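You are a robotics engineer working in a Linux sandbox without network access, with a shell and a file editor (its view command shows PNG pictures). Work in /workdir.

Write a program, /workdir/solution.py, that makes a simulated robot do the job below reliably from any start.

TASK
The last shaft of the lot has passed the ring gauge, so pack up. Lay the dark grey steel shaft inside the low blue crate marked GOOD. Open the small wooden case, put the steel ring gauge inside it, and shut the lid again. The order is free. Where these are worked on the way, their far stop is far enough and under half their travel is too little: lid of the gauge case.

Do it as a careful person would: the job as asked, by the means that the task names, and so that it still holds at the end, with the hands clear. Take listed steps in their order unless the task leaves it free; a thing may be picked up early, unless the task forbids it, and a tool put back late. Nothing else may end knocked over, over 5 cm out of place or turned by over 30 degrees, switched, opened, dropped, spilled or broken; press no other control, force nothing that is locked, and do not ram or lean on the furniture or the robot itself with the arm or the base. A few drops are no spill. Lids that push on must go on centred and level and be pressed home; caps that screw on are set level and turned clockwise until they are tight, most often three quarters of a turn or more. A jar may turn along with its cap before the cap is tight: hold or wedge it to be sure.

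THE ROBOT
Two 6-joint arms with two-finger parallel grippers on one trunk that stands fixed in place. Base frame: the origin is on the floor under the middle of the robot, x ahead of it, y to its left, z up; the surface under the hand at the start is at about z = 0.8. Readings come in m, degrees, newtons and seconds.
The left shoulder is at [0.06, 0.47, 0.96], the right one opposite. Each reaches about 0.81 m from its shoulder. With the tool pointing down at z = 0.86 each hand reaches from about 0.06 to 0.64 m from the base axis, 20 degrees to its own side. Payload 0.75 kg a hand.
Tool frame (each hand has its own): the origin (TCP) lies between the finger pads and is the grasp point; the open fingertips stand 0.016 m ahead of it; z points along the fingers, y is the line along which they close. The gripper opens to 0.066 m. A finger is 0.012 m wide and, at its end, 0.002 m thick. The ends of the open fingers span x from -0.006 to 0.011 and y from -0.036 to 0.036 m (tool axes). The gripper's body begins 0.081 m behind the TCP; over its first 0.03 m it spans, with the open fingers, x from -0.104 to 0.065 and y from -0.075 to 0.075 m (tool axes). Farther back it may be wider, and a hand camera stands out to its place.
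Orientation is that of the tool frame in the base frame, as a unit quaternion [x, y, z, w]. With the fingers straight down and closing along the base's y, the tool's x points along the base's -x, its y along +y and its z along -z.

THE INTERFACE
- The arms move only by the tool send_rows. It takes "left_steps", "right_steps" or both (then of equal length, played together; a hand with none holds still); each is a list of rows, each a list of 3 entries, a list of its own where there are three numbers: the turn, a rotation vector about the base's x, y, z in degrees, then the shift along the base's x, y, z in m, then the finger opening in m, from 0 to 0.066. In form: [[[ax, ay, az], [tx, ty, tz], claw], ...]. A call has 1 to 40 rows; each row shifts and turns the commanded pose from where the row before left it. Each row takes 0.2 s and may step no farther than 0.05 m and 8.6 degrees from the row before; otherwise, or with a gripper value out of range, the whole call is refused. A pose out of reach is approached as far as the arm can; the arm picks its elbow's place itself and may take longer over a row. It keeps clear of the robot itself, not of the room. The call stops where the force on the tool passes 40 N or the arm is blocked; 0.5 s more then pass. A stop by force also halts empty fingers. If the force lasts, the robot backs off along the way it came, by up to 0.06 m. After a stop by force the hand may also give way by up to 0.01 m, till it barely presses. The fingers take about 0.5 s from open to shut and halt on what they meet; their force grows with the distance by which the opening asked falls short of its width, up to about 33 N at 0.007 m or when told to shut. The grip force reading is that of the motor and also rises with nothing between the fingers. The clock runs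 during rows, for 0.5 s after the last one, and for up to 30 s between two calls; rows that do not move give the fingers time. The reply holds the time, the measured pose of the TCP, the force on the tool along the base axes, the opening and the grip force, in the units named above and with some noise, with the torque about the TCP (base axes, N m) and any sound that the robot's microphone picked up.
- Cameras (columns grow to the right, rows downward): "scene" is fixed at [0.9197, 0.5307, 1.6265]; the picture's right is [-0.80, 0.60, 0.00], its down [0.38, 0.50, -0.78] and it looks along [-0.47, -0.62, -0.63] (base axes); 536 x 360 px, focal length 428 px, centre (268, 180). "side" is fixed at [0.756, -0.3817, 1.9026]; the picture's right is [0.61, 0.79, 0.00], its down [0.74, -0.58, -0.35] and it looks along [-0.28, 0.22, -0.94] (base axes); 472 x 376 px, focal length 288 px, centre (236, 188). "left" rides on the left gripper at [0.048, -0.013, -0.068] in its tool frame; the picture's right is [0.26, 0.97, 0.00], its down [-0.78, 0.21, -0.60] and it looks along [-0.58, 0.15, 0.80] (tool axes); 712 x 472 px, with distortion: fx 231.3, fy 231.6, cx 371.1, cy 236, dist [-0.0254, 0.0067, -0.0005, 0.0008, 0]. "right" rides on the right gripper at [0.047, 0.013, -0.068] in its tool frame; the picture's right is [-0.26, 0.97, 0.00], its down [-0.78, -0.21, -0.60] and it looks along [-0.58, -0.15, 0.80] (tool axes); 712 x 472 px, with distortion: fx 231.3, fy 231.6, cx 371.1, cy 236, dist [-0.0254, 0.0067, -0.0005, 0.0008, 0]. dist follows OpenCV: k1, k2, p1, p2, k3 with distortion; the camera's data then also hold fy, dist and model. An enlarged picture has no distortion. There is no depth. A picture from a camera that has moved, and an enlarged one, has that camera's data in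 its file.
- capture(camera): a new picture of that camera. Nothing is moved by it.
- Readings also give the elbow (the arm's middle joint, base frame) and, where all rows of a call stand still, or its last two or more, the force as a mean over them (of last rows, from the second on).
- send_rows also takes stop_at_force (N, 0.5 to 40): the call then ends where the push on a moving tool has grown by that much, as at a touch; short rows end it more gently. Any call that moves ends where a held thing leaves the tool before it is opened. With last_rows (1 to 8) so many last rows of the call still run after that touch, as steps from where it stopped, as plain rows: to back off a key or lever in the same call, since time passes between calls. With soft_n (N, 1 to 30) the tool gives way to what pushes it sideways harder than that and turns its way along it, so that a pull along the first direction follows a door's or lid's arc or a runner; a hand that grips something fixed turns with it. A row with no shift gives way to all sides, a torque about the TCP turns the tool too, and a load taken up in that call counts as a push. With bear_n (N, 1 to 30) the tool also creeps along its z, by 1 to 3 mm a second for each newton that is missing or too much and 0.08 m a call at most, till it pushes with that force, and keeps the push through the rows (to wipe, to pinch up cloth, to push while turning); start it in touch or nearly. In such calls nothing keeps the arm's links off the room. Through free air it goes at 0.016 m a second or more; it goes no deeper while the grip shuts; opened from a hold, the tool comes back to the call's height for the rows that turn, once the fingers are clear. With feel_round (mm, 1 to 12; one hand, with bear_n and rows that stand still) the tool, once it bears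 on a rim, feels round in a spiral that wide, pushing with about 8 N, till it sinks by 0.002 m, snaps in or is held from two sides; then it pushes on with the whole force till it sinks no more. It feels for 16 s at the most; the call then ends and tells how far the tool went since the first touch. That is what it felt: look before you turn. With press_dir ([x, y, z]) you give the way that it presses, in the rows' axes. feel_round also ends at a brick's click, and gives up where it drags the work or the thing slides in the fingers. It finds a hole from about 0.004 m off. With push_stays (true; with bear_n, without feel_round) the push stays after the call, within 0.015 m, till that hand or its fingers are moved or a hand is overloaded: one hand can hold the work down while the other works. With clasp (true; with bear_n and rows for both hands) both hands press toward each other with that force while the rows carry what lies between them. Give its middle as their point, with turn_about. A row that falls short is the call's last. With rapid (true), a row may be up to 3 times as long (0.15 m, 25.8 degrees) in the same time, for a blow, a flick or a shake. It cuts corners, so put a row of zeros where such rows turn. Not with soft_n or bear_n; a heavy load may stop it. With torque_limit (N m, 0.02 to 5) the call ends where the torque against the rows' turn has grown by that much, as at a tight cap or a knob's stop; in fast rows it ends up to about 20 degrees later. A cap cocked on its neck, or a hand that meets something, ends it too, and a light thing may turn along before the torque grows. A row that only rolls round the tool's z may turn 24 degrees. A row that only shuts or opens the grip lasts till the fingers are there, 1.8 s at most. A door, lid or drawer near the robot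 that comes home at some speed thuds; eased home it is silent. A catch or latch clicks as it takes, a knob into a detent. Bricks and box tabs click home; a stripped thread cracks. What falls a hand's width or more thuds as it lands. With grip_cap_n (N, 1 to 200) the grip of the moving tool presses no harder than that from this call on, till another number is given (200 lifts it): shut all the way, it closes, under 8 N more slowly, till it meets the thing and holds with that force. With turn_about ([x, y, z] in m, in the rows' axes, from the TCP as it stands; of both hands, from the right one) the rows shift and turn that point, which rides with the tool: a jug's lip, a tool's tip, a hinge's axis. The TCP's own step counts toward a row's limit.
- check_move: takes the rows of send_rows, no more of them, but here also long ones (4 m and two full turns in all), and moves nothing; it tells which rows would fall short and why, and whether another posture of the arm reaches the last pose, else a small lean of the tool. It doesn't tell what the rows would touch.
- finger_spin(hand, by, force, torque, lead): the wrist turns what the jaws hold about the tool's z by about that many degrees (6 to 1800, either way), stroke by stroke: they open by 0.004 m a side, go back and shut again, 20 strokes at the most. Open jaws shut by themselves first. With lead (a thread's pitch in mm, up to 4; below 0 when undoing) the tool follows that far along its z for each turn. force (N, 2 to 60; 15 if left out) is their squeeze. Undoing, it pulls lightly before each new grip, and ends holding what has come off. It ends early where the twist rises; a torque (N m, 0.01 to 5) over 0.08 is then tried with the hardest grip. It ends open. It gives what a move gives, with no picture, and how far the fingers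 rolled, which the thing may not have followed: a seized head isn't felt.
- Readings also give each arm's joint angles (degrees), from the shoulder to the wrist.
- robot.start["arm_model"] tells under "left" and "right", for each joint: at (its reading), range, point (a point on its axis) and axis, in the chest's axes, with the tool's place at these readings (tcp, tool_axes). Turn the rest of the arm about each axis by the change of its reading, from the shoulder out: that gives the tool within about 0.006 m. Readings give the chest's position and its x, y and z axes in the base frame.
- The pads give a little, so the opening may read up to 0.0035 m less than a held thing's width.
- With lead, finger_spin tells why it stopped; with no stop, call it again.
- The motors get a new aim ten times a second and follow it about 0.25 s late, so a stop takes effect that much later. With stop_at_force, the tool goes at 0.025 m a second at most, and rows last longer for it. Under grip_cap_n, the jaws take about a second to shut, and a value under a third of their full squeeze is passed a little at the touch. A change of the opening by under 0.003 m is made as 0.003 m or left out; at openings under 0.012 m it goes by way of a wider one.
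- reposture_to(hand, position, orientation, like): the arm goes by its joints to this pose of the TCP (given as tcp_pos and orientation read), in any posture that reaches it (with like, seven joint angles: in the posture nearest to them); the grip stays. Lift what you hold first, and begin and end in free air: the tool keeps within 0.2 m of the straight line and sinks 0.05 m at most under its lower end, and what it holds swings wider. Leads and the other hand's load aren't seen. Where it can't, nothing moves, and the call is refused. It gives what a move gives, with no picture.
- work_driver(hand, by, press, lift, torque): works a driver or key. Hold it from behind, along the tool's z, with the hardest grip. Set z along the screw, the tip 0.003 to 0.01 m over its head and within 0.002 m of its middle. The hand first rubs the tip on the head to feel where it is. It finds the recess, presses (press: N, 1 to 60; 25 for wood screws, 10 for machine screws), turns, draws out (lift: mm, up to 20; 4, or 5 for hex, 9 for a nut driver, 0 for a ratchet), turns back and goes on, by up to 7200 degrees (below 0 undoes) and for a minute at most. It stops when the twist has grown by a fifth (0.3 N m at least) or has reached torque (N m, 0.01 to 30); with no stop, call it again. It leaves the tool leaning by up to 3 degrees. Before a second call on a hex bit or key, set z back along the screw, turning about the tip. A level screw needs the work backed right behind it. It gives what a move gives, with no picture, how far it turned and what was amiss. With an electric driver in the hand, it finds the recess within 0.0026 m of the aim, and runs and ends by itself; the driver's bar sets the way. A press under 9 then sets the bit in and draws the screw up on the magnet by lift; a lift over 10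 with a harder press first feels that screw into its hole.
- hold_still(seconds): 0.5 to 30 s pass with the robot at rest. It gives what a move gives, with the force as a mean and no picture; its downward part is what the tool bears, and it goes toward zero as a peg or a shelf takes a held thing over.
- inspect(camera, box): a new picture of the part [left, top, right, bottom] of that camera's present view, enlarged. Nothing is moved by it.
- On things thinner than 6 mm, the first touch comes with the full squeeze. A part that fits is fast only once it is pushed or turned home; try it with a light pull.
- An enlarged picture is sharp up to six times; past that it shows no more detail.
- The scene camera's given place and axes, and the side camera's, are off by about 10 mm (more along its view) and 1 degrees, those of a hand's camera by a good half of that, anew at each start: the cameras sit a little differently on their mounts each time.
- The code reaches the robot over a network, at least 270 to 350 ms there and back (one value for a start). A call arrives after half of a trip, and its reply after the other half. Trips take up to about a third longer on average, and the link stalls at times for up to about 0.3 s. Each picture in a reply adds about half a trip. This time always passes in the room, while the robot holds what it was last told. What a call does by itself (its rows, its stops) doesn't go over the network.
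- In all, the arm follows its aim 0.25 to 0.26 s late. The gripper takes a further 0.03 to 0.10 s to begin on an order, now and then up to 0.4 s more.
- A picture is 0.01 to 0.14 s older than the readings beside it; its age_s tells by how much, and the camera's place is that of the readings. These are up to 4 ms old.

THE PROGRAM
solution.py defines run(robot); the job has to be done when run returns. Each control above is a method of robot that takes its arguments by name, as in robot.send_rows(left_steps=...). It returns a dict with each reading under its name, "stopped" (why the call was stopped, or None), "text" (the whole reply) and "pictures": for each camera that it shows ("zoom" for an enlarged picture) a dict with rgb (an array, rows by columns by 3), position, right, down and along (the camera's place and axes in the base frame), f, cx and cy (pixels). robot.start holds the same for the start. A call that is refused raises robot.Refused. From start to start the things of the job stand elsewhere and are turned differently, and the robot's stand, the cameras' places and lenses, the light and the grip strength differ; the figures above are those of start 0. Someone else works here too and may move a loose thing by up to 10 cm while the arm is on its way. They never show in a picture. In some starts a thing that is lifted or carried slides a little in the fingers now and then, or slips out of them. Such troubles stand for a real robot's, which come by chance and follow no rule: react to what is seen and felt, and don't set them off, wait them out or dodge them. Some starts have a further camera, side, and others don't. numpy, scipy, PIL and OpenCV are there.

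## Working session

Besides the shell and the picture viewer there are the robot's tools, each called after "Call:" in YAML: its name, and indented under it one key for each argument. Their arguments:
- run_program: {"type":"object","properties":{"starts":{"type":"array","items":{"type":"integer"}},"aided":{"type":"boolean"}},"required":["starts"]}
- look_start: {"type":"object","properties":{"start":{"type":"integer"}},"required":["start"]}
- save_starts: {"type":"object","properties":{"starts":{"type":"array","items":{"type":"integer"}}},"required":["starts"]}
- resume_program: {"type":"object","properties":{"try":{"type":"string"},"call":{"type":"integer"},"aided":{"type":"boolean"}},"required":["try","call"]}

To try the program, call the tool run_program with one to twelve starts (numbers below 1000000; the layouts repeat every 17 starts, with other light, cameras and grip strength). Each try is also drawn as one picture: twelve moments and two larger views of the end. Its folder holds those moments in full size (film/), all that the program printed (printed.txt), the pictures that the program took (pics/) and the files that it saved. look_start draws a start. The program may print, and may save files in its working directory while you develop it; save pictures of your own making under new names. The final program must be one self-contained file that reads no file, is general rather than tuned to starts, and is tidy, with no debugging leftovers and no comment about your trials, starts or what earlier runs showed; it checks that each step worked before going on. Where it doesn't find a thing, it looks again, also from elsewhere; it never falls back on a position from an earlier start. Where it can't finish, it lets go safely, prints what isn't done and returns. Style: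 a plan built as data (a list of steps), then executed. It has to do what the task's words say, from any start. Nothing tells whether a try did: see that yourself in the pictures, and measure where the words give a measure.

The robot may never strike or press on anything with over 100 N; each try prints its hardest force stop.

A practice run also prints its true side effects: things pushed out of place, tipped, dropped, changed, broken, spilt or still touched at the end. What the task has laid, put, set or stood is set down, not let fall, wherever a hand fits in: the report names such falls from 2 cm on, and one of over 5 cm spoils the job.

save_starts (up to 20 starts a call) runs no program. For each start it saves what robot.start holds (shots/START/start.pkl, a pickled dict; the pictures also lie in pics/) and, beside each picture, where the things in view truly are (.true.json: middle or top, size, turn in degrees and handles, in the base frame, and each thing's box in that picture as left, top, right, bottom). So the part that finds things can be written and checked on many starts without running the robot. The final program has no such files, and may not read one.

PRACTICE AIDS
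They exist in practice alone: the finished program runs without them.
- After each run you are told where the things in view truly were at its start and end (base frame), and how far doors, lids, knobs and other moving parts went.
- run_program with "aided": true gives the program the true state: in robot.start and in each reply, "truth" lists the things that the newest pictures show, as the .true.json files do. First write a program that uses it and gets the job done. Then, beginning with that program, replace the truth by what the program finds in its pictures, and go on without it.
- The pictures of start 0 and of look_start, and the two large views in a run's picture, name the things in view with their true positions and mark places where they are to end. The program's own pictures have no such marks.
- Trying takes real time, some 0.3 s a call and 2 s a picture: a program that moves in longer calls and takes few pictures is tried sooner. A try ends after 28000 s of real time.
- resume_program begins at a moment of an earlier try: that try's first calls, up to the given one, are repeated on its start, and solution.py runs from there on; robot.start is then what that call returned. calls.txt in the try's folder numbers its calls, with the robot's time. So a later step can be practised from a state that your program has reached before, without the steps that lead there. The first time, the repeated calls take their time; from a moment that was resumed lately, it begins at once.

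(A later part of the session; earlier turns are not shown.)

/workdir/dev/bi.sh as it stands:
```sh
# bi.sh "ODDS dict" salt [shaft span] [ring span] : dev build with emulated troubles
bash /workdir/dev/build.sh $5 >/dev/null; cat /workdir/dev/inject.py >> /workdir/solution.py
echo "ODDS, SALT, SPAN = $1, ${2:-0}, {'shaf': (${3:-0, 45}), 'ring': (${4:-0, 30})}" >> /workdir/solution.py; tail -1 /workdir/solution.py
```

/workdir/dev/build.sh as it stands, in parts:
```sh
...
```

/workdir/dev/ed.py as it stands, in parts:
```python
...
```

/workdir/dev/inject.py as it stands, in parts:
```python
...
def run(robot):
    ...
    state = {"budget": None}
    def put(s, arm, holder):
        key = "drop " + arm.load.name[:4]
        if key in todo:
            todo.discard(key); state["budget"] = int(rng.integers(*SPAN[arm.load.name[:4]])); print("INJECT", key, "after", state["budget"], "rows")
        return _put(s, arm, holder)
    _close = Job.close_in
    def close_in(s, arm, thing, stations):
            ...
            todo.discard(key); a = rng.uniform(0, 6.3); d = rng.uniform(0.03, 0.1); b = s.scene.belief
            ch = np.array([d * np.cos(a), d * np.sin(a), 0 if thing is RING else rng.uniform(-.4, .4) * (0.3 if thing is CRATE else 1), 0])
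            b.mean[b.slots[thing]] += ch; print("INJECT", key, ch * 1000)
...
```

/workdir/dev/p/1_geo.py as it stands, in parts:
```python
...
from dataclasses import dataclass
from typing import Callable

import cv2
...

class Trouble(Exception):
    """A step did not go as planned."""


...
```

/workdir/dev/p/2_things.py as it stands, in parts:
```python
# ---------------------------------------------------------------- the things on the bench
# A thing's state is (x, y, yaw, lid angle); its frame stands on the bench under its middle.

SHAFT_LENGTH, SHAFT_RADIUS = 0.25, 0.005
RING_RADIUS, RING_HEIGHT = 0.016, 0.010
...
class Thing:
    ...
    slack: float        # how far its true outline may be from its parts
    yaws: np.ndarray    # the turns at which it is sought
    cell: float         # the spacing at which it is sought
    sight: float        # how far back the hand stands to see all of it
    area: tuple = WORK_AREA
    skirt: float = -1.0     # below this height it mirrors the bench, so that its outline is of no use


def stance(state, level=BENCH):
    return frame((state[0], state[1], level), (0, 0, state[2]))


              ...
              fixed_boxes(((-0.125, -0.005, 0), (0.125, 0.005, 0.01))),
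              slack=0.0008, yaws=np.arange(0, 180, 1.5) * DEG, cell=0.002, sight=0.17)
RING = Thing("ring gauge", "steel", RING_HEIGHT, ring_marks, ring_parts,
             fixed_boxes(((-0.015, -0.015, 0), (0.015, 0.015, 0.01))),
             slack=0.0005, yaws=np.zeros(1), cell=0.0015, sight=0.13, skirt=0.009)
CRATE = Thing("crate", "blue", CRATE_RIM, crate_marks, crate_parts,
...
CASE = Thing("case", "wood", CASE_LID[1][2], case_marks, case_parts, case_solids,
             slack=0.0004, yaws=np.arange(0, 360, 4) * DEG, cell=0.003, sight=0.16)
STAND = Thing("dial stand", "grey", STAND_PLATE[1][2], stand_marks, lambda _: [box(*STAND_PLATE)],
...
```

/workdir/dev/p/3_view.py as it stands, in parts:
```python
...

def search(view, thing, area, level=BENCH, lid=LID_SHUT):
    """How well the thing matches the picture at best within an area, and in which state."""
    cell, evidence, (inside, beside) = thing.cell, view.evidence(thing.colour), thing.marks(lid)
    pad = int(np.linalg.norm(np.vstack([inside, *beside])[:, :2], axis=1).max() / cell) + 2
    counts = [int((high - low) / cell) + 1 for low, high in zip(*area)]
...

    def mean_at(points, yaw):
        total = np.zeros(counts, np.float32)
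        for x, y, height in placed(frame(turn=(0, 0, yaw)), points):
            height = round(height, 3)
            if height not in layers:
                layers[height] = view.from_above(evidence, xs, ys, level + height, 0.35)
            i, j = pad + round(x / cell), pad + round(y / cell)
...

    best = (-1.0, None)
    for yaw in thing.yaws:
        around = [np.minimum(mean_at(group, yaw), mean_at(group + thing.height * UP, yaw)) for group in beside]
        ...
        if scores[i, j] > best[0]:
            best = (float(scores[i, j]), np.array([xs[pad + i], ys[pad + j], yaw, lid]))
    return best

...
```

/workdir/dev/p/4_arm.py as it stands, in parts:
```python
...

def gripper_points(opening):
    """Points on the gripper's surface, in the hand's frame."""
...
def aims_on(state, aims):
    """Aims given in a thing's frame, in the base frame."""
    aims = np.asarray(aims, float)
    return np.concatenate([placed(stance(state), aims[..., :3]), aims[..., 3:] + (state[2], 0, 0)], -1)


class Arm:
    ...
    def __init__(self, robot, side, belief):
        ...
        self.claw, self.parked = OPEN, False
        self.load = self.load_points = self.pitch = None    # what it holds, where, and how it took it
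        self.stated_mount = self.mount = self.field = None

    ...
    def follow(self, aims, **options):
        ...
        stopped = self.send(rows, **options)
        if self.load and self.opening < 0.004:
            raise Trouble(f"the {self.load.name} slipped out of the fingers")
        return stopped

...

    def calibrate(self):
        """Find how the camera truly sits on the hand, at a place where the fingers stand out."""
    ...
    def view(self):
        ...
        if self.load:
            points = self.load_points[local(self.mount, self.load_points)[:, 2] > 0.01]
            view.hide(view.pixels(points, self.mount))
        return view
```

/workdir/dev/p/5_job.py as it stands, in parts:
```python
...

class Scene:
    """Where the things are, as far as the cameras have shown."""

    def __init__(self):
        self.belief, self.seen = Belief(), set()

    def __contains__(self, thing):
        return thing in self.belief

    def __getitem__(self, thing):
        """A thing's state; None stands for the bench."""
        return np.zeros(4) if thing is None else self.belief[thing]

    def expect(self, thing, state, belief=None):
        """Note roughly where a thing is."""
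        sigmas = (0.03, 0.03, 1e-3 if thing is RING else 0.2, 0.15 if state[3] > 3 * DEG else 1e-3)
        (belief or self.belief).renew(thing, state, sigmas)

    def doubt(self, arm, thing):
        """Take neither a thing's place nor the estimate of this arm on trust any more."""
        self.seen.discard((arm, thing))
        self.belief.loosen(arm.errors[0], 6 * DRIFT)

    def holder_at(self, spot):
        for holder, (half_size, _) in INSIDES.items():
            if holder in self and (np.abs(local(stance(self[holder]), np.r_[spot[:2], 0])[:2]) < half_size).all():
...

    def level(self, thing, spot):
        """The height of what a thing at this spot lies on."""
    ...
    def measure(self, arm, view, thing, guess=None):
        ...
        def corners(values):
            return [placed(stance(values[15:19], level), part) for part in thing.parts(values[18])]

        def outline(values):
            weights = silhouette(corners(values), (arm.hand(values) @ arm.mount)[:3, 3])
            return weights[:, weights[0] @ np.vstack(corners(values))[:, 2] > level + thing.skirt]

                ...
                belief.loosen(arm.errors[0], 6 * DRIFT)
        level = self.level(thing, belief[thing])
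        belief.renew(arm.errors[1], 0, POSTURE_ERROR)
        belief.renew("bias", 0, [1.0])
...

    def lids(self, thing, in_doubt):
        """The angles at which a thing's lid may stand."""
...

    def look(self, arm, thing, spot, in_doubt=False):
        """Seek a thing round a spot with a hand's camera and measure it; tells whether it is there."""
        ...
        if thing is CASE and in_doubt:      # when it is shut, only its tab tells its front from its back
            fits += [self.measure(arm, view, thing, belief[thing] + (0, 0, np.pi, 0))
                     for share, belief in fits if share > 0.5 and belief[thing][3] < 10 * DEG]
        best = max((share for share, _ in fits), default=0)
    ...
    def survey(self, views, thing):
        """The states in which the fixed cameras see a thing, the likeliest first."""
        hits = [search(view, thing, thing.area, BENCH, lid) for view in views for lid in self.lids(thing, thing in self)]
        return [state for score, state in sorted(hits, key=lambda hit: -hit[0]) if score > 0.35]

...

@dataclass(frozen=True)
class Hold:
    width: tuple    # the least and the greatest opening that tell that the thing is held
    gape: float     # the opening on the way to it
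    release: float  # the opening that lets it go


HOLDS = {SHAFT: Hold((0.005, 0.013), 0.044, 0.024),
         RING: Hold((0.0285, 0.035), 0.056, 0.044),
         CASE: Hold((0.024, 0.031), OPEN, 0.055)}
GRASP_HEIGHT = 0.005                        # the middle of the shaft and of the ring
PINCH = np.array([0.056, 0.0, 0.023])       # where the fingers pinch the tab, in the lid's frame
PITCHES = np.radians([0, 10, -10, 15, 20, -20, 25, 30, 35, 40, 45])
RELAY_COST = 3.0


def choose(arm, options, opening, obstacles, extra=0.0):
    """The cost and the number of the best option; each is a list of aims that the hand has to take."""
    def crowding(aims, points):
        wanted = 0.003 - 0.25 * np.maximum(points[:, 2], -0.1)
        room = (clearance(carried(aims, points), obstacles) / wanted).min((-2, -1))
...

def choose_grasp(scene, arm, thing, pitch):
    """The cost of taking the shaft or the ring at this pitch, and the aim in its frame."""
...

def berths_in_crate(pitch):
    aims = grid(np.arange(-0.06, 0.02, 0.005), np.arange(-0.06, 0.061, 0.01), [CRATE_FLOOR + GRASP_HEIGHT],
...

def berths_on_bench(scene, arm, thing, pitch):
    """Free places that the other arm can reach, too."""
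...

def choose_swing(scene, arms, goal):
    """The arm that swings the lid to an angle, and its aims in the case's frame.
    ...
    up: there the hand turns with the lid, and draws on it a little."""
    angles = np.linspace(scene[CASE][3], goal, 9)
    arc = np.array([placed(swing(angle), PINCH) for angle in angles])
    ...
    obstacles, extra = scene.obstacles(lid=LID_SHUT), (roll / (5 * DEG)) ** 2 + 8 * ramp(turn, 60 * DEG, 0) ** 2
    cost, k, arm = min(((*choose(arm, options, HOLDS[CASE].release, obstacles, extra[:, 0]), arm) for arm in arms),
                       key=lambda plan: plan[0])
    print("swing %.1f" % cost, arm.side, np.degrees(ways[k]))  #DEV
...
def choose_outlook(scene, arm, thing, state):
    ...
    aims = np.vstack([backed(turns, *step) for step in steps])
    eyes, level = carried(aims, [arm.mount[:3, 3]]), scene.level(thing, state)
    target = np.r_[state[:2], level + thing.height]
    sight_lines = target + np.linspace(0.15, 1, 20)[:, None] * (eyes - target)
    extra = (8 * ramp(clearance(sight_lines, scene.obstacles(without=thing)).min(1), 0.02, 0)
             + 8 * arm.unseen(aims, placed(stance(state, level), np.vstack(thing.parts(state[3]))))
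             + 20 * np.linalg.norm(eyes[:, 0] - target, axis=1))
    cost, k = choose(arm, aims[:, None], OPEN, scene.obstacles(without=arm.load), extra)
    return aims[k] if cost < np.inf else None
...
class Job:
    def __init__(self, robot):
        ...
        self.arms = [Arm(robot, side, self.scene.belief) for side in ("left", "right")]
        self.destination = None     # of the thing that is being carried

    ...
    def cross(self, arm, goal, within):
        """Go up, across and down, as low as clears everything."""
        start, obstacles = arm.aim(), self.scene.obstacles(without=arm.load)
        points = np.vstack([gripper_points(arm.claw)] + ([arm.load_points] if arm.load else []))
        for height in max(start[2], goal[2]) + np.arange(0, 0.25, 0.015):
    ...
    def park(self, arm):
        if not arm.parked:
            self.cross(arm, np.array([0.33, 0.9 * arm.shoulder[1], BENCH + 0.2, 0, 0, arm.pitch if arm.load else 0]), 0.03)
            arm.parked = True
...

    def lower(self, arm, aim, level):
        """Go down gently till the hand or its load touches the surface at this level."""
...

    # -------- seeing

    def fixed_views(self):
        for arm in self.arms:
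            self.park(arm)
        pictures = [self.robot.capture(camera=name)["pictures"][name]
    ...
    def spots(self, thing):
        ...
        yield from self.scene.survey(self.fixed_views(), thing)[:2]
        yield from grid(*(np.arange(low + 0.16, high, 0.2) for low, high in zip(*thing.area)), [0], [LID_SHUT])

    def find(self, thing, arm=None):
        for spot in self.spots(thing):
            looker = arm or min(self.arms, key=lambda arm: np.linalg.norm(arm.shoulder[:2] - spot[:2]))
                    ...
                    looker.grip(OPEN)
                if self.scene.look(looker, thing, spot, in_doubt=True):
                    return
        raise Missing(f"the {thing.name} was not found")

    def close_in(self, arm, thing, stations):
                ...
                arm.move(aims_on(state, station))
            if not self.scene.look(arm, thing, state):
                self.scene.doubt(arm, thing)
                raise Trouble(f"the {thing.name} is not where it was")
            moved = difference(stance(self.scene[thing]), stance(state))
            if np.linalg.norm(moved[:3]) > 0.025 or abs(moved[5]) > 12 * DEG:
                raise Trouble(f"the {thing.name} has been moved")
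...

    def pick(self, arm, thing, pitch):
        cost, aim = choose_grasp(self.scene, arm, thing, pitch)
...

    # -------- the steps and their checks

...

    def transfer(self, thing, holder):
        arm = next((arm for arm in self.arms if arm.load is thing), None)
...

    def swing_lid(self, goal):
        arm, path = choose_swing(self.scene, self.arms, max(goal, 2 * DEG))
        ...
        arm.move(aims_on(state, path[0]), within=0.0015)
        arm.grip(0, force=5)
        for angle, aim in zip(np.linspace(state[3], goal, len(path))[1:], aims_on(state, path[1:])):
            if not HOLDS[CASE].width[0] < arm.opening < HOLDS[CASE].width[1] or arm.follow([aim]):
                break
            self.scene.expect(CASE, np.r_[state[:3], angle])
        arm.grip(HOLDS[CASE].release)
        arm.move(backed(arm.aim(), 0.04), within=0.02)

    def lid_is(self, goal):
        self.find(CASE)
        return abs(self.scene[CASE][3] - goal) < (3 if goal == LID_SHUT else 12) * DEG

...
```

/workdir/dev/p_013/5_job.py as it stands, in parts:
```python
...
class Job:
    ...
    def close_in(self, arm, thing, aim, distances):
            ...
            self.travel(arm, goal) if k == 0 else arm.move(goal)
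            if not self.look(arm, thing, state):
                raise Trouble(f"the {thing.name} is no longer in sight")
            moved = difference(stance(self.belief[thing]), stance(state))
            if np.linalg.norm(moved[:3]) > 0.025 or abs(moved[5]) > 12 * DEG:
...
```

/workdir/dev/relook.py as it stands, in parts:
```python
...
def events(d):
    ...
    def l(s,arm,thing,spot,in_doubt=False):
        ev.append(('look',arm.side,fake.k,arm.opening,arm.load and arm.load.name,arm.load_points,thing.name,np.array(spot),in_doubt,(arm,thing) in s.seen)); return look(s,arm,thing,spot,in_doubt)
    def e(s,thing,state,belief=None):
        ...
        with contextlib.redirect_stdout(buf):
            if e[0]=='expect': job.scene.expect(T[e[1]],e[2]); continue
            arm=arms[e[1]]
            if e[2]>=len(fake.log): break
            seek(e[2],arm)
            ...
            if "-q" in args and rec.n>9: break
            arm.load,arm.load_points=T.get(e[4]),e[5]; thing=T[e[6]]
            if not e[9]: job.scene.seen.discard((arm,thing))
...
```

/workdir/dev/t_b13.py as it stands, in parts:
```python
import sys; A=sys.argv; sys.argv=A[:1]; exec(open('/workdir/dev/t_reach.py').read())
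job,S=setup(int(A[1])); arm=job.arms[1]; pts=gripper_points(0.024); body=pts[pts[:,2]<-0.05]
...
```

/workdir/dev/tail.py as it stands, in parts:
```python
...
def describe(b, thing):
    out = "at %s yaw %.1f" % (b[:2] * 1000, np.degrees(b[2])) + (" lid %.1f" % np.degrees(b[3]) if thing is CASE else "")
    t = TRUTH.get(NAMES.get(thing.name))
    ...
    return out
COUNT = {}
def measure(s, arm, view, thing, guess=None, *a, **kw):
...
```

```bash
cd /workdir; cp -r dev/p dev/p_v1; cp dev/tail.py dev/tail_v1.py
cat > /tmp/e.py <<'EOF'
exec(open('/workdir/dev/ed.py').read())
sub('2_things.py',
("""# A thing's state is (x, y, yaw, lid angle); its frame stands on the bench under its middle.

""","""# A thing's state is (x, y, yaw, lid angle, rise, tilt); the last three are its posture. Its frame
# lies under its middle, raised off the bench by the rise and with its x axis tilted up.

YAW, LID, RISE, TILT = range(2, 6)
"""),
("""    yaws: np.ndarray    # the turns at which it is sought
""","""    yaws: np.ndarray    # the turns at which it is sought, from where it was
"""),
("""    skirt: float = -1.0     # below this height it mirrors the bench, so that its outline is of no use
""","""    skirt: float = -1.0         # below this height it mirrors the bench, and its outline is of no use
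    play: tuple = (0, 0, 0)     # how unsure its posture is, once it has fallen or its lid was worked
    postures: tuple = ()        # those in which it is then sought, besides flat and shut
"""),
("""def stance(state, level=BENCH):
    return frame((state[0], state[1], level), (0, 0, state[2]))
""","""def stance(state):
    return frame((state[0], state[1], BENCH + state[RISE]), (0, 0, state[YAW])) @ frame(turn=(0, -state[TILT], 0))
"""),
("""yaws=np.arange(0, 180, 1.5) * DEG, cell=0.002, sight=0.17)""","""yaws=np.arange(-90, 90, 1.5) * DEG, cell=0.002, sight=0.17,
              play=(0, 0.03, 15 * DEG), postures=((0, CRATE_RIM, 0), (0, 0.05, 20 * DEG), (0, 0.05, -20 * DEG)))"""),
("sight=0.13, skirt=0.009)","sight=0.13, skirt=0.009, play=(0, 0.008, 0))"),
("""yaws=np.arange(0, 360, 4) * DEG, cell=0.003, sight=0.16)""","""yaws=np.arange(-90, 90, 4) * DEG, cell=0.003, sight=0.16,
             play=(8 * DEG, 0, 0), postures=((LID_OPEN, 0, 0),))"""))
sub('3_view.py',
("""def search(view, thing, area, level=BENCH, lid=LID_SHUT):
    \"\"\"How well the thing matches the picture at best within an area, and in which state.\"\"\"
    cell, evidence, (inside, beside) = thing.cell, view.evidence(thing.colour), thing.marks(lid)
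""","""def search(view, thing, area, like):
    \"\"\"How well a thing, lying like in some state, matches the picture at best in an area, and its state there.\"\"\"
    cell, evidence, (inside, beside) = thing.cell, view.evidence(thing.colour), thing.marks(like[LID])
"""),
("placed(frame(turn=(0, 0, yaw)), points):","placed(stance(np.r_[0, 0, yaw, like[LID:]]), points):"),
("xs, ys, level + height, 0.35)","xs, ys, height, 0.35)"),
("    for yaw in thing.yaws:","    for yaw in like[YAW] + thing.yaws:"),
("np.array([xs[pad + i], ys[pad + j], yaw, lid]))","np.r_[xs[pad + i], ys[pad + j], yaw, like[LID:]])"))
sub('4_arm.py',
("""    aims = np.asarray(aims, float)
    return np.concatenate([placed(stance(state), aims[..., :3]), aims[..., 3:] + (state[2], 0, 0)], -1)
""","""    yaw, roll, pitch = np.moveaxis(aims[..., 3:], -1, 0)
    angles = np.stack([yaw + state[YAW], roll, pitch + state[TILT] * np.cos(yaw)], -1)
    return np.concatenate([placed(stance(state), aims[..., :3]), angles], -1)
"""),
("""        self.load = self.load_points = self.pitch = None    # what it holds, where, and how it took it
""","""        self.load = None    # the thing that it holds
"""),
("""        if self.load and self.opening < 0.004:
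            raise Trouble(f"the {self.load.name} slipped out of the fingers")
""","""        if self.load and not self.holds(self.load.thing):
            raise Trouble(f"the {self.load.thing.name} slipped out of the fingers")
"""),
("""    def calibrate(self):""","""    def holds(self, thing):
        return GRIPS[thing].width[0] < self.opening < GRIPS[thing].width[1]

    def calibrate(self):"""),
("""            points = self.load_points[local(self.mount, self.load_points)[:, 2] > 0.01]
""","""            points = self.load.points[local(self.mount, self.load.points)[:, 2] > 0.01]
"""),
("""def gripper_points(opening):""","""@dataclass(frozen=True)
class Grip:
    width: tuple    # the least and the greatest opening that tell that the thing is held
    gape: float     # the opening on the way to it
    release: float  # the opening that lets it go


GRIPS = {SHAFT: Grip((0.005, 0.013), 0.044, 0.024),
         RING: Grip((0.0285, 0.035), 0.056, 0.044),
         CASE: Grip((0.024, 0.031), OPEN, 0.055)}


@dataclass(frozen=True)
class Load:
    thing: Thing
    hold: tuple         # the fingers' pitch against it, and how far ahead of its middle they are
    points: np.ndarray  # its outline in the hand's frame


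def gripper_points(opening):"""))
sub('5_job.py',
(("class Scene:","    def holder_at("),'''class Scene:
    """Where the things are, as far as the cameras have shown."""

    def __init__(self):
        self.belief = Belief()
        self.seen = set()       # the pairs of an arm and a thing that its camera has measured
        self.unsettled = set()  # the things that have fallen, or whose lid has been worked

    def __contains__(self, thing):
        return thing in self.belief

    def __getitem__(self, thing):
        """A thing's state; all zeros if it is unknown, and for None, which stands for the bench."""
        return self.belief[thing] if thing in self else np.zeros(6)

    def expect(self, thing, state, belief=None):
        """Note roughly where a thing is."""
        play = np.multiply(thing.play, thing in self.unsettled)
        (belief or self.belief).renew(thing, state, np.r_[0.03, 0.03, 0 if thing is RING else 0.2, play] + 1e-4)

    def doubt(self, arm):
        """Take the estimate of an arm less on trust."""
        self.belief.loosen(arm.errors[0], 6 * DRIFT)

'''),
(("    def level(self","    def measure("),'''    def floor(self, thing, spot):
        """How far above the bench a thing rests at this spot."""
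        holder = self.holder_at(spot) if thing in (SHAFT, RING) else None
        return INSIDES[holder][1] if holder else 0.0

    def obstacles(self, without=None, lid=None):
        boxes = [BENCH_SOLID]
        for thing in THINGS:
            if thing in self and thing is not without:
                solids = thing.solids(self[thing][LID] if lid is None else lid)
                boxes += [(stance(self[thing]) @ pose, low, high) for pose, low, high in solids]
        return boxes

'''),
("""            return [placed(stance(values[15:19], level), part) for part in thing.parts(values[18])]
""","""            state = values[-7:-1]
            return [placed(stance(state), part) for part in thing.parts(state[LID])]
"""),
("""weights[0] @ np.vstack(corners(values))[:, 2] > level + thing.skirt]""","""weights[0] @ np.vstack(thing.parts(0))[:, 2] > thing.skirt]"""),
("""        level = self.level(thing, belief[thing])
""",""),
(("    def lids(self","    def look(self"),'''    def likely_states(self, thing, spot, in_doubt):
        """The states in which a thing may lie at a spot."""
        postures = [(LID_SHUT, self.floor(thing, spot), 0)]
        if thing in self.unsettled:
            postures = [self[thing][LID:]] + ([*postures, *thing.postures] if in_doubt else [])
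        return [np.r_[spot[:2], self[thing][YAW], posture] for posture in postures]

    def guesses(self, view, thing, spot, in_doubt):
        """The states from which to fit a thing that is sought round a spot."""
        if thing in self:
            yield self[thing]
        for like in self.likely_states(thing, spot, in_doubt):
            score, state = search(view, thing, (spot[:2] - 0.15, spot[:2] + 0.15), like)
            if score > 0.3:
                yield state

'''),
("""belief[thing] + (0, 0, np.pi, 0))
                     for share, belief in fits if share > 0.5 and belief[thing][3] < 10 * DEG]""","""belief[thing] + (0, 0, np.pi, 0, 0, 0))
                     for share, belief in fits if share > 0.5 and belief[thing][LID] < 10 * DEG]"""),
("""        hits = [search(view, thing, thing.area, BENCH, lid) for view in views for lid in self.lids(thing, thing in self)]
""","""        hits = [search(view, thing, thing.area, like)
                for view in views for like in self.likely_states(thing, thing.area[0], in_doubt=True)]
"""),
(("@dataclass(frozen=True)\nclass Hold:","GRASP_HEIGHT ="),""),
("RELAY_COST = 3.0\n","OFFSETS = (0, -0.02, 0.02, -0.04, 0.04)      # from the middle of a shaft that has fallen\nRELAY_COST = 3.0\n"),
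(("def choose_grasp(","def berths_in_crate("),'''def choose_grasp(scene, arm, thing, hold):
    """The cost of taking the shaft or the ring with this hold, and the aim in its frame."""
    pitch, offset = hold
    yaws = (0, np.pi) if thing is SHAFT else np.arange(0, 360, 10) * DEG
    aims = held_at(grid([0], [0], [GRASP_HEIGHT], yaws, np.arange(-30, 31, 5) * DEG, [pitch]), offset)
    options = aims_on(scene[thing], np.stack([aims, backed(aims, 0.04), lifted(aims, 0.06)], 1))
    extra = 2 * np.abs(aims[:, 4]) / (5 * DEG) + (offset / 0.015) ** 2
    cost, k = choose(arm, options, GRIPS[thing].gape, scene.obstacles(without=thing), extra)
    return cost, aims[k]


'''),
("def choose_grasp(",'''def held_at(middles, offset):
    """The aims of a hand that holds a thing so far ahead of its middle, which is at these aims."""
    aims = backed(middles, -GRASP_HEIGHT)
    aims[:, :2] += offset * np.c_[np.cos(aims[:, 3]), np.sin(aims[:, 3])]
    return aims


def choose_grasp('''),
(("def berths_on_bench(","def choose_swing("),'''def berths_on_bench(scene, taker, thing, pitch):
    """Free places from which an arm can take the thing on."""
    aims = grid(np.arange(0.33, 0.46, 0.025), np.arange(-0.3, 0.301, 0.025), [GRASP_HEIGHT],
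                np.arange(0, 360, 30) * DEG, [0], [0])
    covered = carried(lifted(aims, BENCH), box_edges(*thing.solids(0)[0][1:], spacing=0.03))
    room = clearance(covered, scene.obstacles(without=thing)[1:]).min(1)
    away = np.linalg.norm(aims[:, :2] - taker.shoulder[:2], axis=1)
    aims[:, 5] = pitch
    return aims, 10 * ramp(room, 0.07, 0.02) + 4 * ramp(away, 0.45, 0.65) + 10 * ramp(covered[..., 0].min(1), 0.3, 0.27)


def choose_berth(scene, arm, thing, hold, holder, taker=None):
    """The cost of leaving a thing in a holder, or else on the bench for an arm to take, and the aim there."""
    pitch, offset = hold
    middles, extra = (berths_in_crate(pitch) if holder is CRATE else
                      berths_in_case(pitch) if holder is CASE else berths_on_bench(scene, taker or arm, thing, pitch))
    aims = held_at(middles, offset)
    options = aims_on(scene[holder], np.stack([aims, lifted(aims, 0.03), lifted(aims, 0.06)], 1))
    cost, k = choose(arm, options, GRIPS[thing].release, scene.obstacles(without=thing), extra)
    return cost, aims[k]


def choose_route(scene, arms, thing, holder):
    """The arm that takes a thing, its hold, and where it leaves it: in the holder, or on the bench for an arm."""
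    @cache
    def berth(arm, hold, *place):
        return choose_berth(scene, arm, thing, hold, *place)[0]

    onward, taker = min(((RELAY_COST + (pitch / (25 * DEG)) ** 2 + berth(arm, (pitch, 0), holder), arm)
                         for arm in arms for pitch in PITCHES), key=first)
    routes = []
    for arm, hold in product(arms, product(PITCHES, OFFSETS if thing is SHAFT and thing in scene.unsettled else [0])):
        grasp = choose_grasp(scene, arm, thing, hold)[0]
        if grasp < np.inf:
            routes.append((grasp + berth(arm, hold, holder), arm, hold, (holder, None)))
            if onward < berth(arm, hold, holder):
                routes.append((grasp + onward + berth(arm, hold, None, taker), arm, hold, (None, taker)))
    cost, *route = min(routes, key=first, default=[np.inf])
    if cost == np.inf:
        raise Trouble(f"the {thing.name} is out of reach")
    print("route %.1f" % cost, route[0].side, round(route[1][0] / DEG), route[1][1], route[2][0] and route[2][0].name)  #DEV
    return route


'''),
("np.linspace(scene[CASE][3], goal, 9)","np.linspace(scene[CASE][LID], goal, 9)"),
("""for arm in arms),
                       key=lambda plan: plan[0])""","""for arm in arms),
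                       key=first)"""),
("""    eyes, level = carried(aims, [arm.mount[:3, 3]]), scene.level(thing, state)
    target = np.r_[state[:2], level + thing.height]
""","""    eyes, target = carried(aims, [arm.mount[:3, 3]]), placed(stance(state), thing.height * UP)
"""),
("placed(stance(state, level), np.vstack(thing.parts(state[3]))))","placed(stance(state), np.vstack(thing.parts(state[LID]))))"),
("scene.obstacles(without=arm.load), extra)","scene.obstacles(without=arm.load and arm.load.thing), extra)"),
("        self.destination = None     # of the thing that is being carried","        self.destination = None     # of the thing that is being carried: its holder, or who takes it on"),
("self.scene.obstacles(without=arm.load)\n","self.scene.obstacles(without=arm.load and arm.load.thing)\n"),
("([arm.load_points] if arm.load else [])","([arm.load.points] if arm.load else [])"),
("arm.pitch if arm.load else 0]","arm.load.hold[0] if arm.load else 0]"),
(("    def lower(self","    # -------- seeing"),'''    def lower(self, arm, aim, floor):
        """Go down gently to an aim; if that is near the floor under it, till the hand or its load touches."""
        gap = carried(aim, gripper_points(arm.opening))[:, 2].min() - BENCH - floor
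        aim = lifted(aim, max(-gap, 0))
        arm.move(lifted(aim, 0.014), within=(0.004, 0.004, 0.012))
        for depth in (0.004, 0.008, 0.012) if gap < 0.01 else (0, 0.001):
            stopped = arm.follow([lifted(aim, -depth)], stop_at_force=15)
            height = arm.aim()[2] - aim[2]
            if height < 0.007 and (stopped or height > 0.0025 - depth):
                return
        if height > 0.007:
            raise Trouble(f"the {arm.side} hand did not get down")

'''),
("""for low, high in zip(*thing.area)), [0], [LID_SHUT])

    def find(self, thing, arm=None):
""","""for low, high in zip(*thing.area)), *[[0]] * 4)

    def look(self, arm, thing, spot, in_doubt=False):
        \"\"\"Tells whether a thing is seen. One that has fallen is seen from either side, too, to tell its height.\"\"\"
        if not self.scene.look(arm, thing, spot, in_doubt):
            return False
        if thing in self.scene.unsettled and thing is not CASE:
            here, pose = arm.aim(), stance(self.scene[thing])
            step = np.r_[0.15 * np.linalg.norm(placed(arm.hand(), arm.mount[:3, 3]) - pose[:3, 3]) * pose[:3, 1], 0, 0, 0]
            for aside in (here + step, here - step):
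                if choose(arm, aside[None, None], arm.claw, self.scene.obstacles(without=thing))[0] < np.inf:
                    arm.move(aside)
                    self.scene.look(arm, thing, self.scene[thing])
        return True

    def find(self, thing, arm=None):
        \"\"\"Seek a thing and measure it, with this arm or the nearest; returns the arm.\"\"\"
"""),
("""                if self.scene.look(looker, thing, spot, in_doubt=True):
                    return
""","""                if self.look(looker, thing, spot, in_doubt=True):
                    return looker
"""),
("""            if not self.scene.look(arm, thing, state):
                self.scene.doubt(arm, thing)
""","""            if not self.look(arm, thing, state):
                self.scene.doubt(arm)
"""),
("abs(moved[5]) > 12 * DEG","np.linalg.norm(moved[3:]) > 12 * DEG"),
(("    def pick(self","    # -------- the steps and their checks"),'''    def pick(self, arm, thing, hold):
        cost, aim = choose_grasp(self.scene, arm, thing, hold)
        print("grasp %.1f" % cost, np.degrees(aim[3:]))  #DEV
        if cost == np.inf:
            raise Trouble(f"the {thing.name} is out of reach")
        arm.grip(GRIPS[thing].gape)
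        self.close_in(arm, thing, [backed(aim, 0.05), backed(aim, 0.02)])
        state = self.scene[thing]
        self.lower(arm, aims_on(state, aim), self.scene.floor(thing, state))
        arm.grip(0)
        if not arm.holds(thing):
            self.scene.doubt(arm)
            raise Trouble(f"the fingers missed the {thing.name}")
        arm.load = Load(thing, hold, local(arm.hand(), placed(stance(state), box_edges(*thing.solids(0)[0][1:]))))
        self.scene.unsettled.discard(thing)
        arm.move(lifted(arm.aim(), 0.03), within=0.02)

    def put(self, arm, holder=None, taker=None):
        """Set the load down in a holder, or else on the bench for an arm to take."""
        thing = arm.load.thing
        if holder is CASE or (holder and (arm, holder) not in self.scene.seen):
            self.find(holder, arm)
        cost, aim = choose_berth(self.scene, arm, thing, arm.load.hold, holder, taker)
        print("berth %.1f" % cost, aim[:3] * 1000, np.degrees(aim[3:]))  #DEV
        if cost == np.inf:
            self.destination = (None, None)
            raise Trouble(f"there is no place within reach for the {thing.name}")
        if holder:
            self.close_in(arm, holder, [lifted(aim, 0.045) if holder is CASE else aim + (-0.16, 0, 0.1, 0, 0, 0)])
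        there = aims_on(self.scene[holder], aim)
        self.travel(arm, lifted(there, 0.03), 0.015)
        self.lower(arm, there, self.scene.floor(thing, there))
        self.let_go(arm)

    def let_go(self, arm):
        """Open the fingers, note where their load is, and draw the hand back."""
        load, arm.load, aim = arm.load, None, arm.aim()
        if load:
            self.scene.expect(load.thing, np.r_[carried(aim, load.points).mean(0)[:2], aim[3], 0,
                                                self.scene.floor(load.thing, aim), 0])
        arm.grip(GRIPS[load.thing].release if load else max(arm.claw, min(arm.opening + 0.02, OPEN)))
        arm.move(lifted(arm.aim(), 0.05), within=0.02)

'''),
(("    def transfer(self","    def swing_lid("),'''    def carrier(self, thing):
        return next((arm for arm in self.arms if arm.load and arm.load.thing is thing), None)

    def transfer(self, thing, holder):
        arm = self.carrier(thing)
        if arm is None:
            arm, hold, self.destination = choose_route(self.scene, self.arms, thing, holder)
            for part in (self.destination[0], thing):
                if part and (arm, part) not in self.scene.seen:
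                    self.find(part, arm)
            if STAND in self.scene and (arm, STAND) not in self.scene.seen:
                if np.linalg.norm(self.scene[STAND][:2] - self.scene[thing][:2]) < 0.22:
                    self.scene.look(arm, STAND, self.scene[STAND])
            self.pick(arm, thing, hold)
        self.put(arm, *self.destination)

    def is_inside(self, thing, holder):
        """Whether a thing lies in a holder. If it fell there, it has yet to be set down properly."""
        if self.carrier(thing):
            return False
        arm, fallen = self.find(thing), thing in self.scene.unsettled
        if fallen or self.scene.holder_at(self.scene[thing]) is holder:
            self.find(holder, arm)
        return not fallen and self.scene.holder_at(self.scene[thing]) is holder

'''),
("""        arm.grip(0, force=5)
        for angle, aim in zip(np.linspace(state[3], goal, len(path))[1:], aims_on(state, path[1:])):
            if not HOLDS[CASE].width[0] < arm.opening < HOLDS[CASE].width[1] or arm.follow([aim]):
                break
            self.scene.expect(CASE, np.r_[state[:3], angle])
""","""        arm.grip(0, force=5)
        self.scene.unsettled.add(CASE)
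        for angle, aim in zip(np.linspace(state[LID], goal, len(path))[1:], aims_on(state, path[1:])):
            if not arm.holds(CASE) or arm.follow([aim]):
                break
            self.scene.expect(CASE, np.r_[state[:LID], angle, 0, 0])
"""),
("abs(self.scene[CASE][3] - goal)","abs(self.scene[CASE][LID] - goal)"),
(("        for arm in self.arms:\n            holding =","@dataclass(frozen=True)\nclass Step"),'''        self.scene.seen.clear()
        for arm in self.arms:
            if arm.load and not arm.holds(arm.load.thing):
                self.scene.unsettled.add(arm.load.thing)
                self.let_go(arm)
            elif arm.load and give_up:
                self.put(arm)
            elif arm.load:
                arm.move(lifted(arm.aim(), 0.02), within=0.02)
            elif not arm.parked:
                self.let_go(arm)


'''),
("HOLDS","GRIPS"))
sub('1_geo.py',("from typing import Callable\n","from functools import cache\nfrom itertools import product\nfrom operator import itemgetter\nfrom typing import Callable\n"),
("class Trouble(Exception)","first = itemgetter(0)\n\n\nclass Trouble(Exception)"))
EOF
python /tmp/e.py && python - <<'EOF'
import re
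p='/workdir/dev/inject.py'; s=open(p).read()
s=s.replace("def put(s, arm, holder):","def put(s, arm, *a):").replace("return _put(s, arm, holder)","return _put(s, arm, *a)").replace("arm.load.name","arm.load.thing.name").replace("(0.3 if thing is CRATE else 1), 0])","(0.3 if thing is CRATE else 1), 0, 0, 0])")
open(p,'w').write(s)
p='/workdir/dev/tail.py'; s=open(p).read()
s=s.replace('''(" lid %.1f" % np.degrees(b[3]) if thing is CASE else "")''','''(" lid %.1f" % np.degrees(b[3]) if thing is CASE else " z %.1f tilt %.1f" % (805 + 1000 * b[4], np.degrees(b[5])) if min(abs(b[4] - k) for k in (0, .006, .014)) > 2e-4 else "")''')
s=s.replace('''        if thing is CASE: out +=''','''        if " z " in out: out += " truez %.0f" % (1000 * t["centre"][2])
        if thing is CASE: out +=''')
open(p,'w').write(s)
EOF
python --version; grep -n "first" dev/p/*.py | grep -v "key=first" | cut -c1-140; bash dev/build.sh; cat dev/t_reach.py
```

```text
Python 3.13.15
dev/p/1_geo.py:25:first = itemgetter(0)
dev/p/3_view.py:147:    rays, firsts = np.vstack(parts) - eye, np.cumsum([0] + [len(part) for part in parts])
dev/p/3_view.py:149:    hulls = [first + cv2.convexHull(flat(part - eye), returnPoints=False)[:, 0] for first, part in zip(firsts, parts)]
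dev/p/3_view.py:150:    for hull, first, last in zip(hulls, firsts, firsts[1:]):
dev/p/3_view.py:161:                    rows.append((point, point + 0.02 * along, point + 0.02 * (corner[first:last].mean(0) - point)))
dev/p/4_arm.py:219:        for first in range(0, len(rows), 40):
dev/p/4_arm.py:220:            reply = self.robot.send_rows(**{self.side + "_steps": rows[first:first + 40]}, **options)
dev/p/5_job.py:113:        """The states in which the fixed cameras see a thing, the likeliest first."""
dev/p/5_job.py:478:        """Get each hand that is at work into free air; giving up, it first sets its load down."""
1405 solution.py
import sys; exec(open('/workdir/dev/lib.py').read())
def truth(s):
    T={}
    for f in glob.glob(f'/workdir/shots/{s}/pics/*.true.json'):
        for t in json.load(open(f))['things']: T.setdefault(t['name'],{}).update(t)
    return T
def setup(s):
    d=pickle.load(open(f'/workdir/shots/{s}/start.pkl','rb'));T=truth(s);job=Job(R0(d));S=job.scene
    da=T['dial arm']['centre']
    for th,n,k,off in((SHAFT,'dark steel shaft','centre',0),(RING,'10 mm GO ring gauge','centre',0),(CASE,'wooden gauge case','centre',90),(CRATE,'crate for good shafts','top',90)):
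        yaw=np.radians(T[n]['yaw']-off); yaw=wrapped(yaw,np.pi) if th is CRATE else yaw
        S.expect(th,np.r_[T[n][k][:2],yaw,0])
    S.expect(STAND,np.r_[da[0]+.022,da[1]+.004,0,0]); return job,S
if __name__=='__main__':
  for s in map(int,sys.argv[1:]):
    job,S=setup(s); print(s,'crate',S[CRATE][:3])
    t=time.time(); arm,g,h=choose_route(S,job.arms,SHAFT,CRATE); t=time.time()-t
    for g in [g]+[x for x in PITCHES if '-v' in os.environ.get('V','')]:
        c,a=choose_berth(S,arm,SHAFT,CRATE,g)
        if c<np.inf: print('  ',round(g/DEG),'berth %.1f'%c,np.round(a[:3]*1000),np.degrees(a[3:]),'stretch %.3f'%np.linalg.norm(arm.posture(aims_on(S[CRATE],a))[0]),'grasp %.1f'%choose_grasp(S,arm,SHAFT,g)[0],'%.1fs'%t)
```

```bash
cd /workdir; export OMP_NUM_THREADS=1 OPENBLAS_NUM_THREADS=1
cat > /tmp/e.py <<'EOF'
exec(open('/workdir/dev/ed.py').read())
sub('1_geo.py',("first = itemgetter(0)\n\n\n",""),("from operator import itemgetter\n",""))
sub('5_job.py',("key=first","key=cost_of"),("else (0, 0.001):","else (0,):"),
("def choose(arm,",'''def cost_of(plan):
    return plan[0]


def choose(arm,'''))
EOF
python /tmp/e.py; bash dev/build.sh
python - <<'EOF'
p='/workdir/dev/t_reach.py'; s=open(p).read()
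s=s.replace("yaw,0])","yaw,0,0,0])").replace("+.004,0,0])","+.004,0,0,0,0])")
s=s[:s.index("if __name__")]+'''if __name__=='__main__':
  for s in map(int,sys.argv[1:]):
    job,S=setup(s); print(s,end=' ')
    t=time.time(); choose_route(S,job.arms,SHAFT,CRATE); t1=time.time()-t
    S.expect(CASE,S[CASE]+(0,0,0,LID_OPEN,0,0)); t=time.time(); print('   %.1fs'%t1,end=' '); choose_route(S,job.arms,RING,CASE)
'''
open(p,'w').write(s)
p='/workdir/dev/relook.py'; s=open(p).read()
s=s.replace("ev.append(('look',arm.side,fake.k,arm.opening,arm.load and arm.load.name,arm.load_points,thing.name,np.array(spot),in_doubt,(arm,thing) in s.seen))",
 "L=arm.load; new=hasattr(s,'unsettled'); ev.append(('look',arm.side,fake.k,arm.opening,L and (L.thing if new else L).name,L and (L.points if new else arm.load_points),thing.name,np.array(spot),in_doubt,(arm,thing) in s.seen,new and thing in s.unsettled))")
s=s.replace("if e[0]=='expect': job.scene.expect(T[e[1]],e[2]); continue","""if e[0]=='expect':
                if e[1]=='case' and e[2][3]>0: job.scene.unsettled.add(T['case'])
                job.scene.expect(T[e[1]],e[2] if len(e[2])==6 else np.r_[e[2],job.scene.floor(T[e[1]],e[2]),0]); continue""")
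s=s.replace("arm.load,arm.load_points=T.get(e[4]),e[5]; thing=T[e[6]]","""arm.load=e[4] and g['Load'](T[e[4]],(0,0),e[5]); thing=T[e[6]]
            if len(e)>10 and thing.name!='case': (job.scene.unsettled.add if e[10] else job.scene.unsettled.discard)(thing)""")
open(p,'w').write(s)
EOF
(python dev/t_reach.py 0 1 2 3 4 5 6 7 8 > /tmp/a.txt 2>&1 & python dev/t_reach.py 9 10 11 12 13 14 15 16 > /tmp/b.txt 2>&1; wait); cat /tmp/a.txt /tmp/b.txt | paste - -
(python dev/relook.py -t case runs/019_start{106,109,111,113} runs/021_start206 > /tmp/a.txt 2>&1 & python dev/relook.py -t case runs/019_start{114,117,118,81} > /tmp/b.txt 2>&1; wait); cat /tmp/a.txt /tmp/b.txt | grep -B1 -E "^==|Error" | cut -c1-120; tail -1 /tmp/a.txt /tmp/b.txt
```

```text
1405 solution.py
0 route 3.7 right 25 0 crate	   7.4s route 1.4 left 20 0 case
1 route 7.4 right 35 0 crate	   7.7s route 0.4 left -10 0 case
2 route 7.0 right 35 0 crate	   6.9s route 2.5 right -10 0 case
3 route 6.1 right 20 0 crate	   7.5s route 4.6 left 35 0 case
4 route 3.7 right 25 0 crate	   11.7s route 2.1 right 25 0 case
5 route 2.9 right 10 0 crate	   9.5s route 4.6 left 35 0 case
6 route 2.5 right 20 0 crate	   10.7s route 3.3 left 25 0 case
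7 route 2.9 right 10 0 crate	   9.1s route 0.9 right 15 0 case
8 route 2.5 right 20 0 crate	   11.2s route 3.4 left 30 0 case
9 route 2.9 right 10 0 crate	   8.1s route 8.2 right 15 0 None
10 route 3.0 right 10 0 crate	   7.5s route 5.4 right 15 0 None
11 route 7.0 right 35 0 crate	   7.5s route 9.1 right 10 0 None
12 route 8.3 right 40 0 crate	   8.6s route 3.4 left 30 0 case
13 route 15.8 right 45 0 crate	   8.6s route 1.6 left 20 0 case
14 route 4.8 right 30 0 crate	   9.6s route 5.6 left 40 0 case
15 route 3.0 right 10 0 crate	   12.0s route 0.8 left 15 0 case
16 route 2.9 right 10 0 crate	   11.5s route 1.4 left 20 0 case
== 019_start106
--
#25 l case ok s.97 f.73 lid 1.8 off [-9.1 1.1] 1.0 truelid -0.0
== 019_start109
--
#29 l case ok s.99 f.85 lid 1.5 off [-6.5 -2. ] -0.2 truelid -0.0
== 019_start111
--
#27 l case ok s.94 f.76 lid 0.2 off [ 0.2 -2.9] -0.4 truelid -0.0
== 019_start113
--
put the ring gauge in the case: the ring gauge slipped out of the fingers
== 021_start206
--
#26 l case ok s.78 f.78 f.78 f.78 f.44 f.66 f.66 f.66 f.66 lid 5.8 off [-2.3 -3.2] -0.5 truelid 6.5
== 019_start114
--
#24 l case ok s.90 f.84 lid -0.2 off [5.8 0.5] 0.9 truelid -0.0
== 019_start117
--
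#24 l case ok s1 f.80 lid 0.6 off [ 0.1 -3.1] -0.9 truelid -0.0
== 019_start118
--
#24 l case ok s.94 f.75 lid 1.2 off [-4.1 2.4] -0.1 truelid -0.0
== 019_start81tail: option used in invalid context -- 1
```

```bash
cd /workdir; sed -i 's/(3 if goal == LID_SHUT else 12)/(3.5 if goal == LID_SHUT else 12)/' dev/p/5_job.py; bash dev/bi.sh "{'noside':1,'drop shaf':1,'drop ring':1,'move shaf':.6,'move ring':.6,'move case':.6,'shift case':.3,'shift crat':.2}" 1 "0, 36" "0, 25"; python -m py_compile solution.py
```

```text
ODDS, SALT, SPAN = {'noside':1,'drop shaf':1,'drop ring':1,'move shaf':.6,'move ring':.6,'move case':.6,'shift case':.3,'shift crat':.2}, 1, {'shaf': (0, 36), 'ring': (0, 25)}
```

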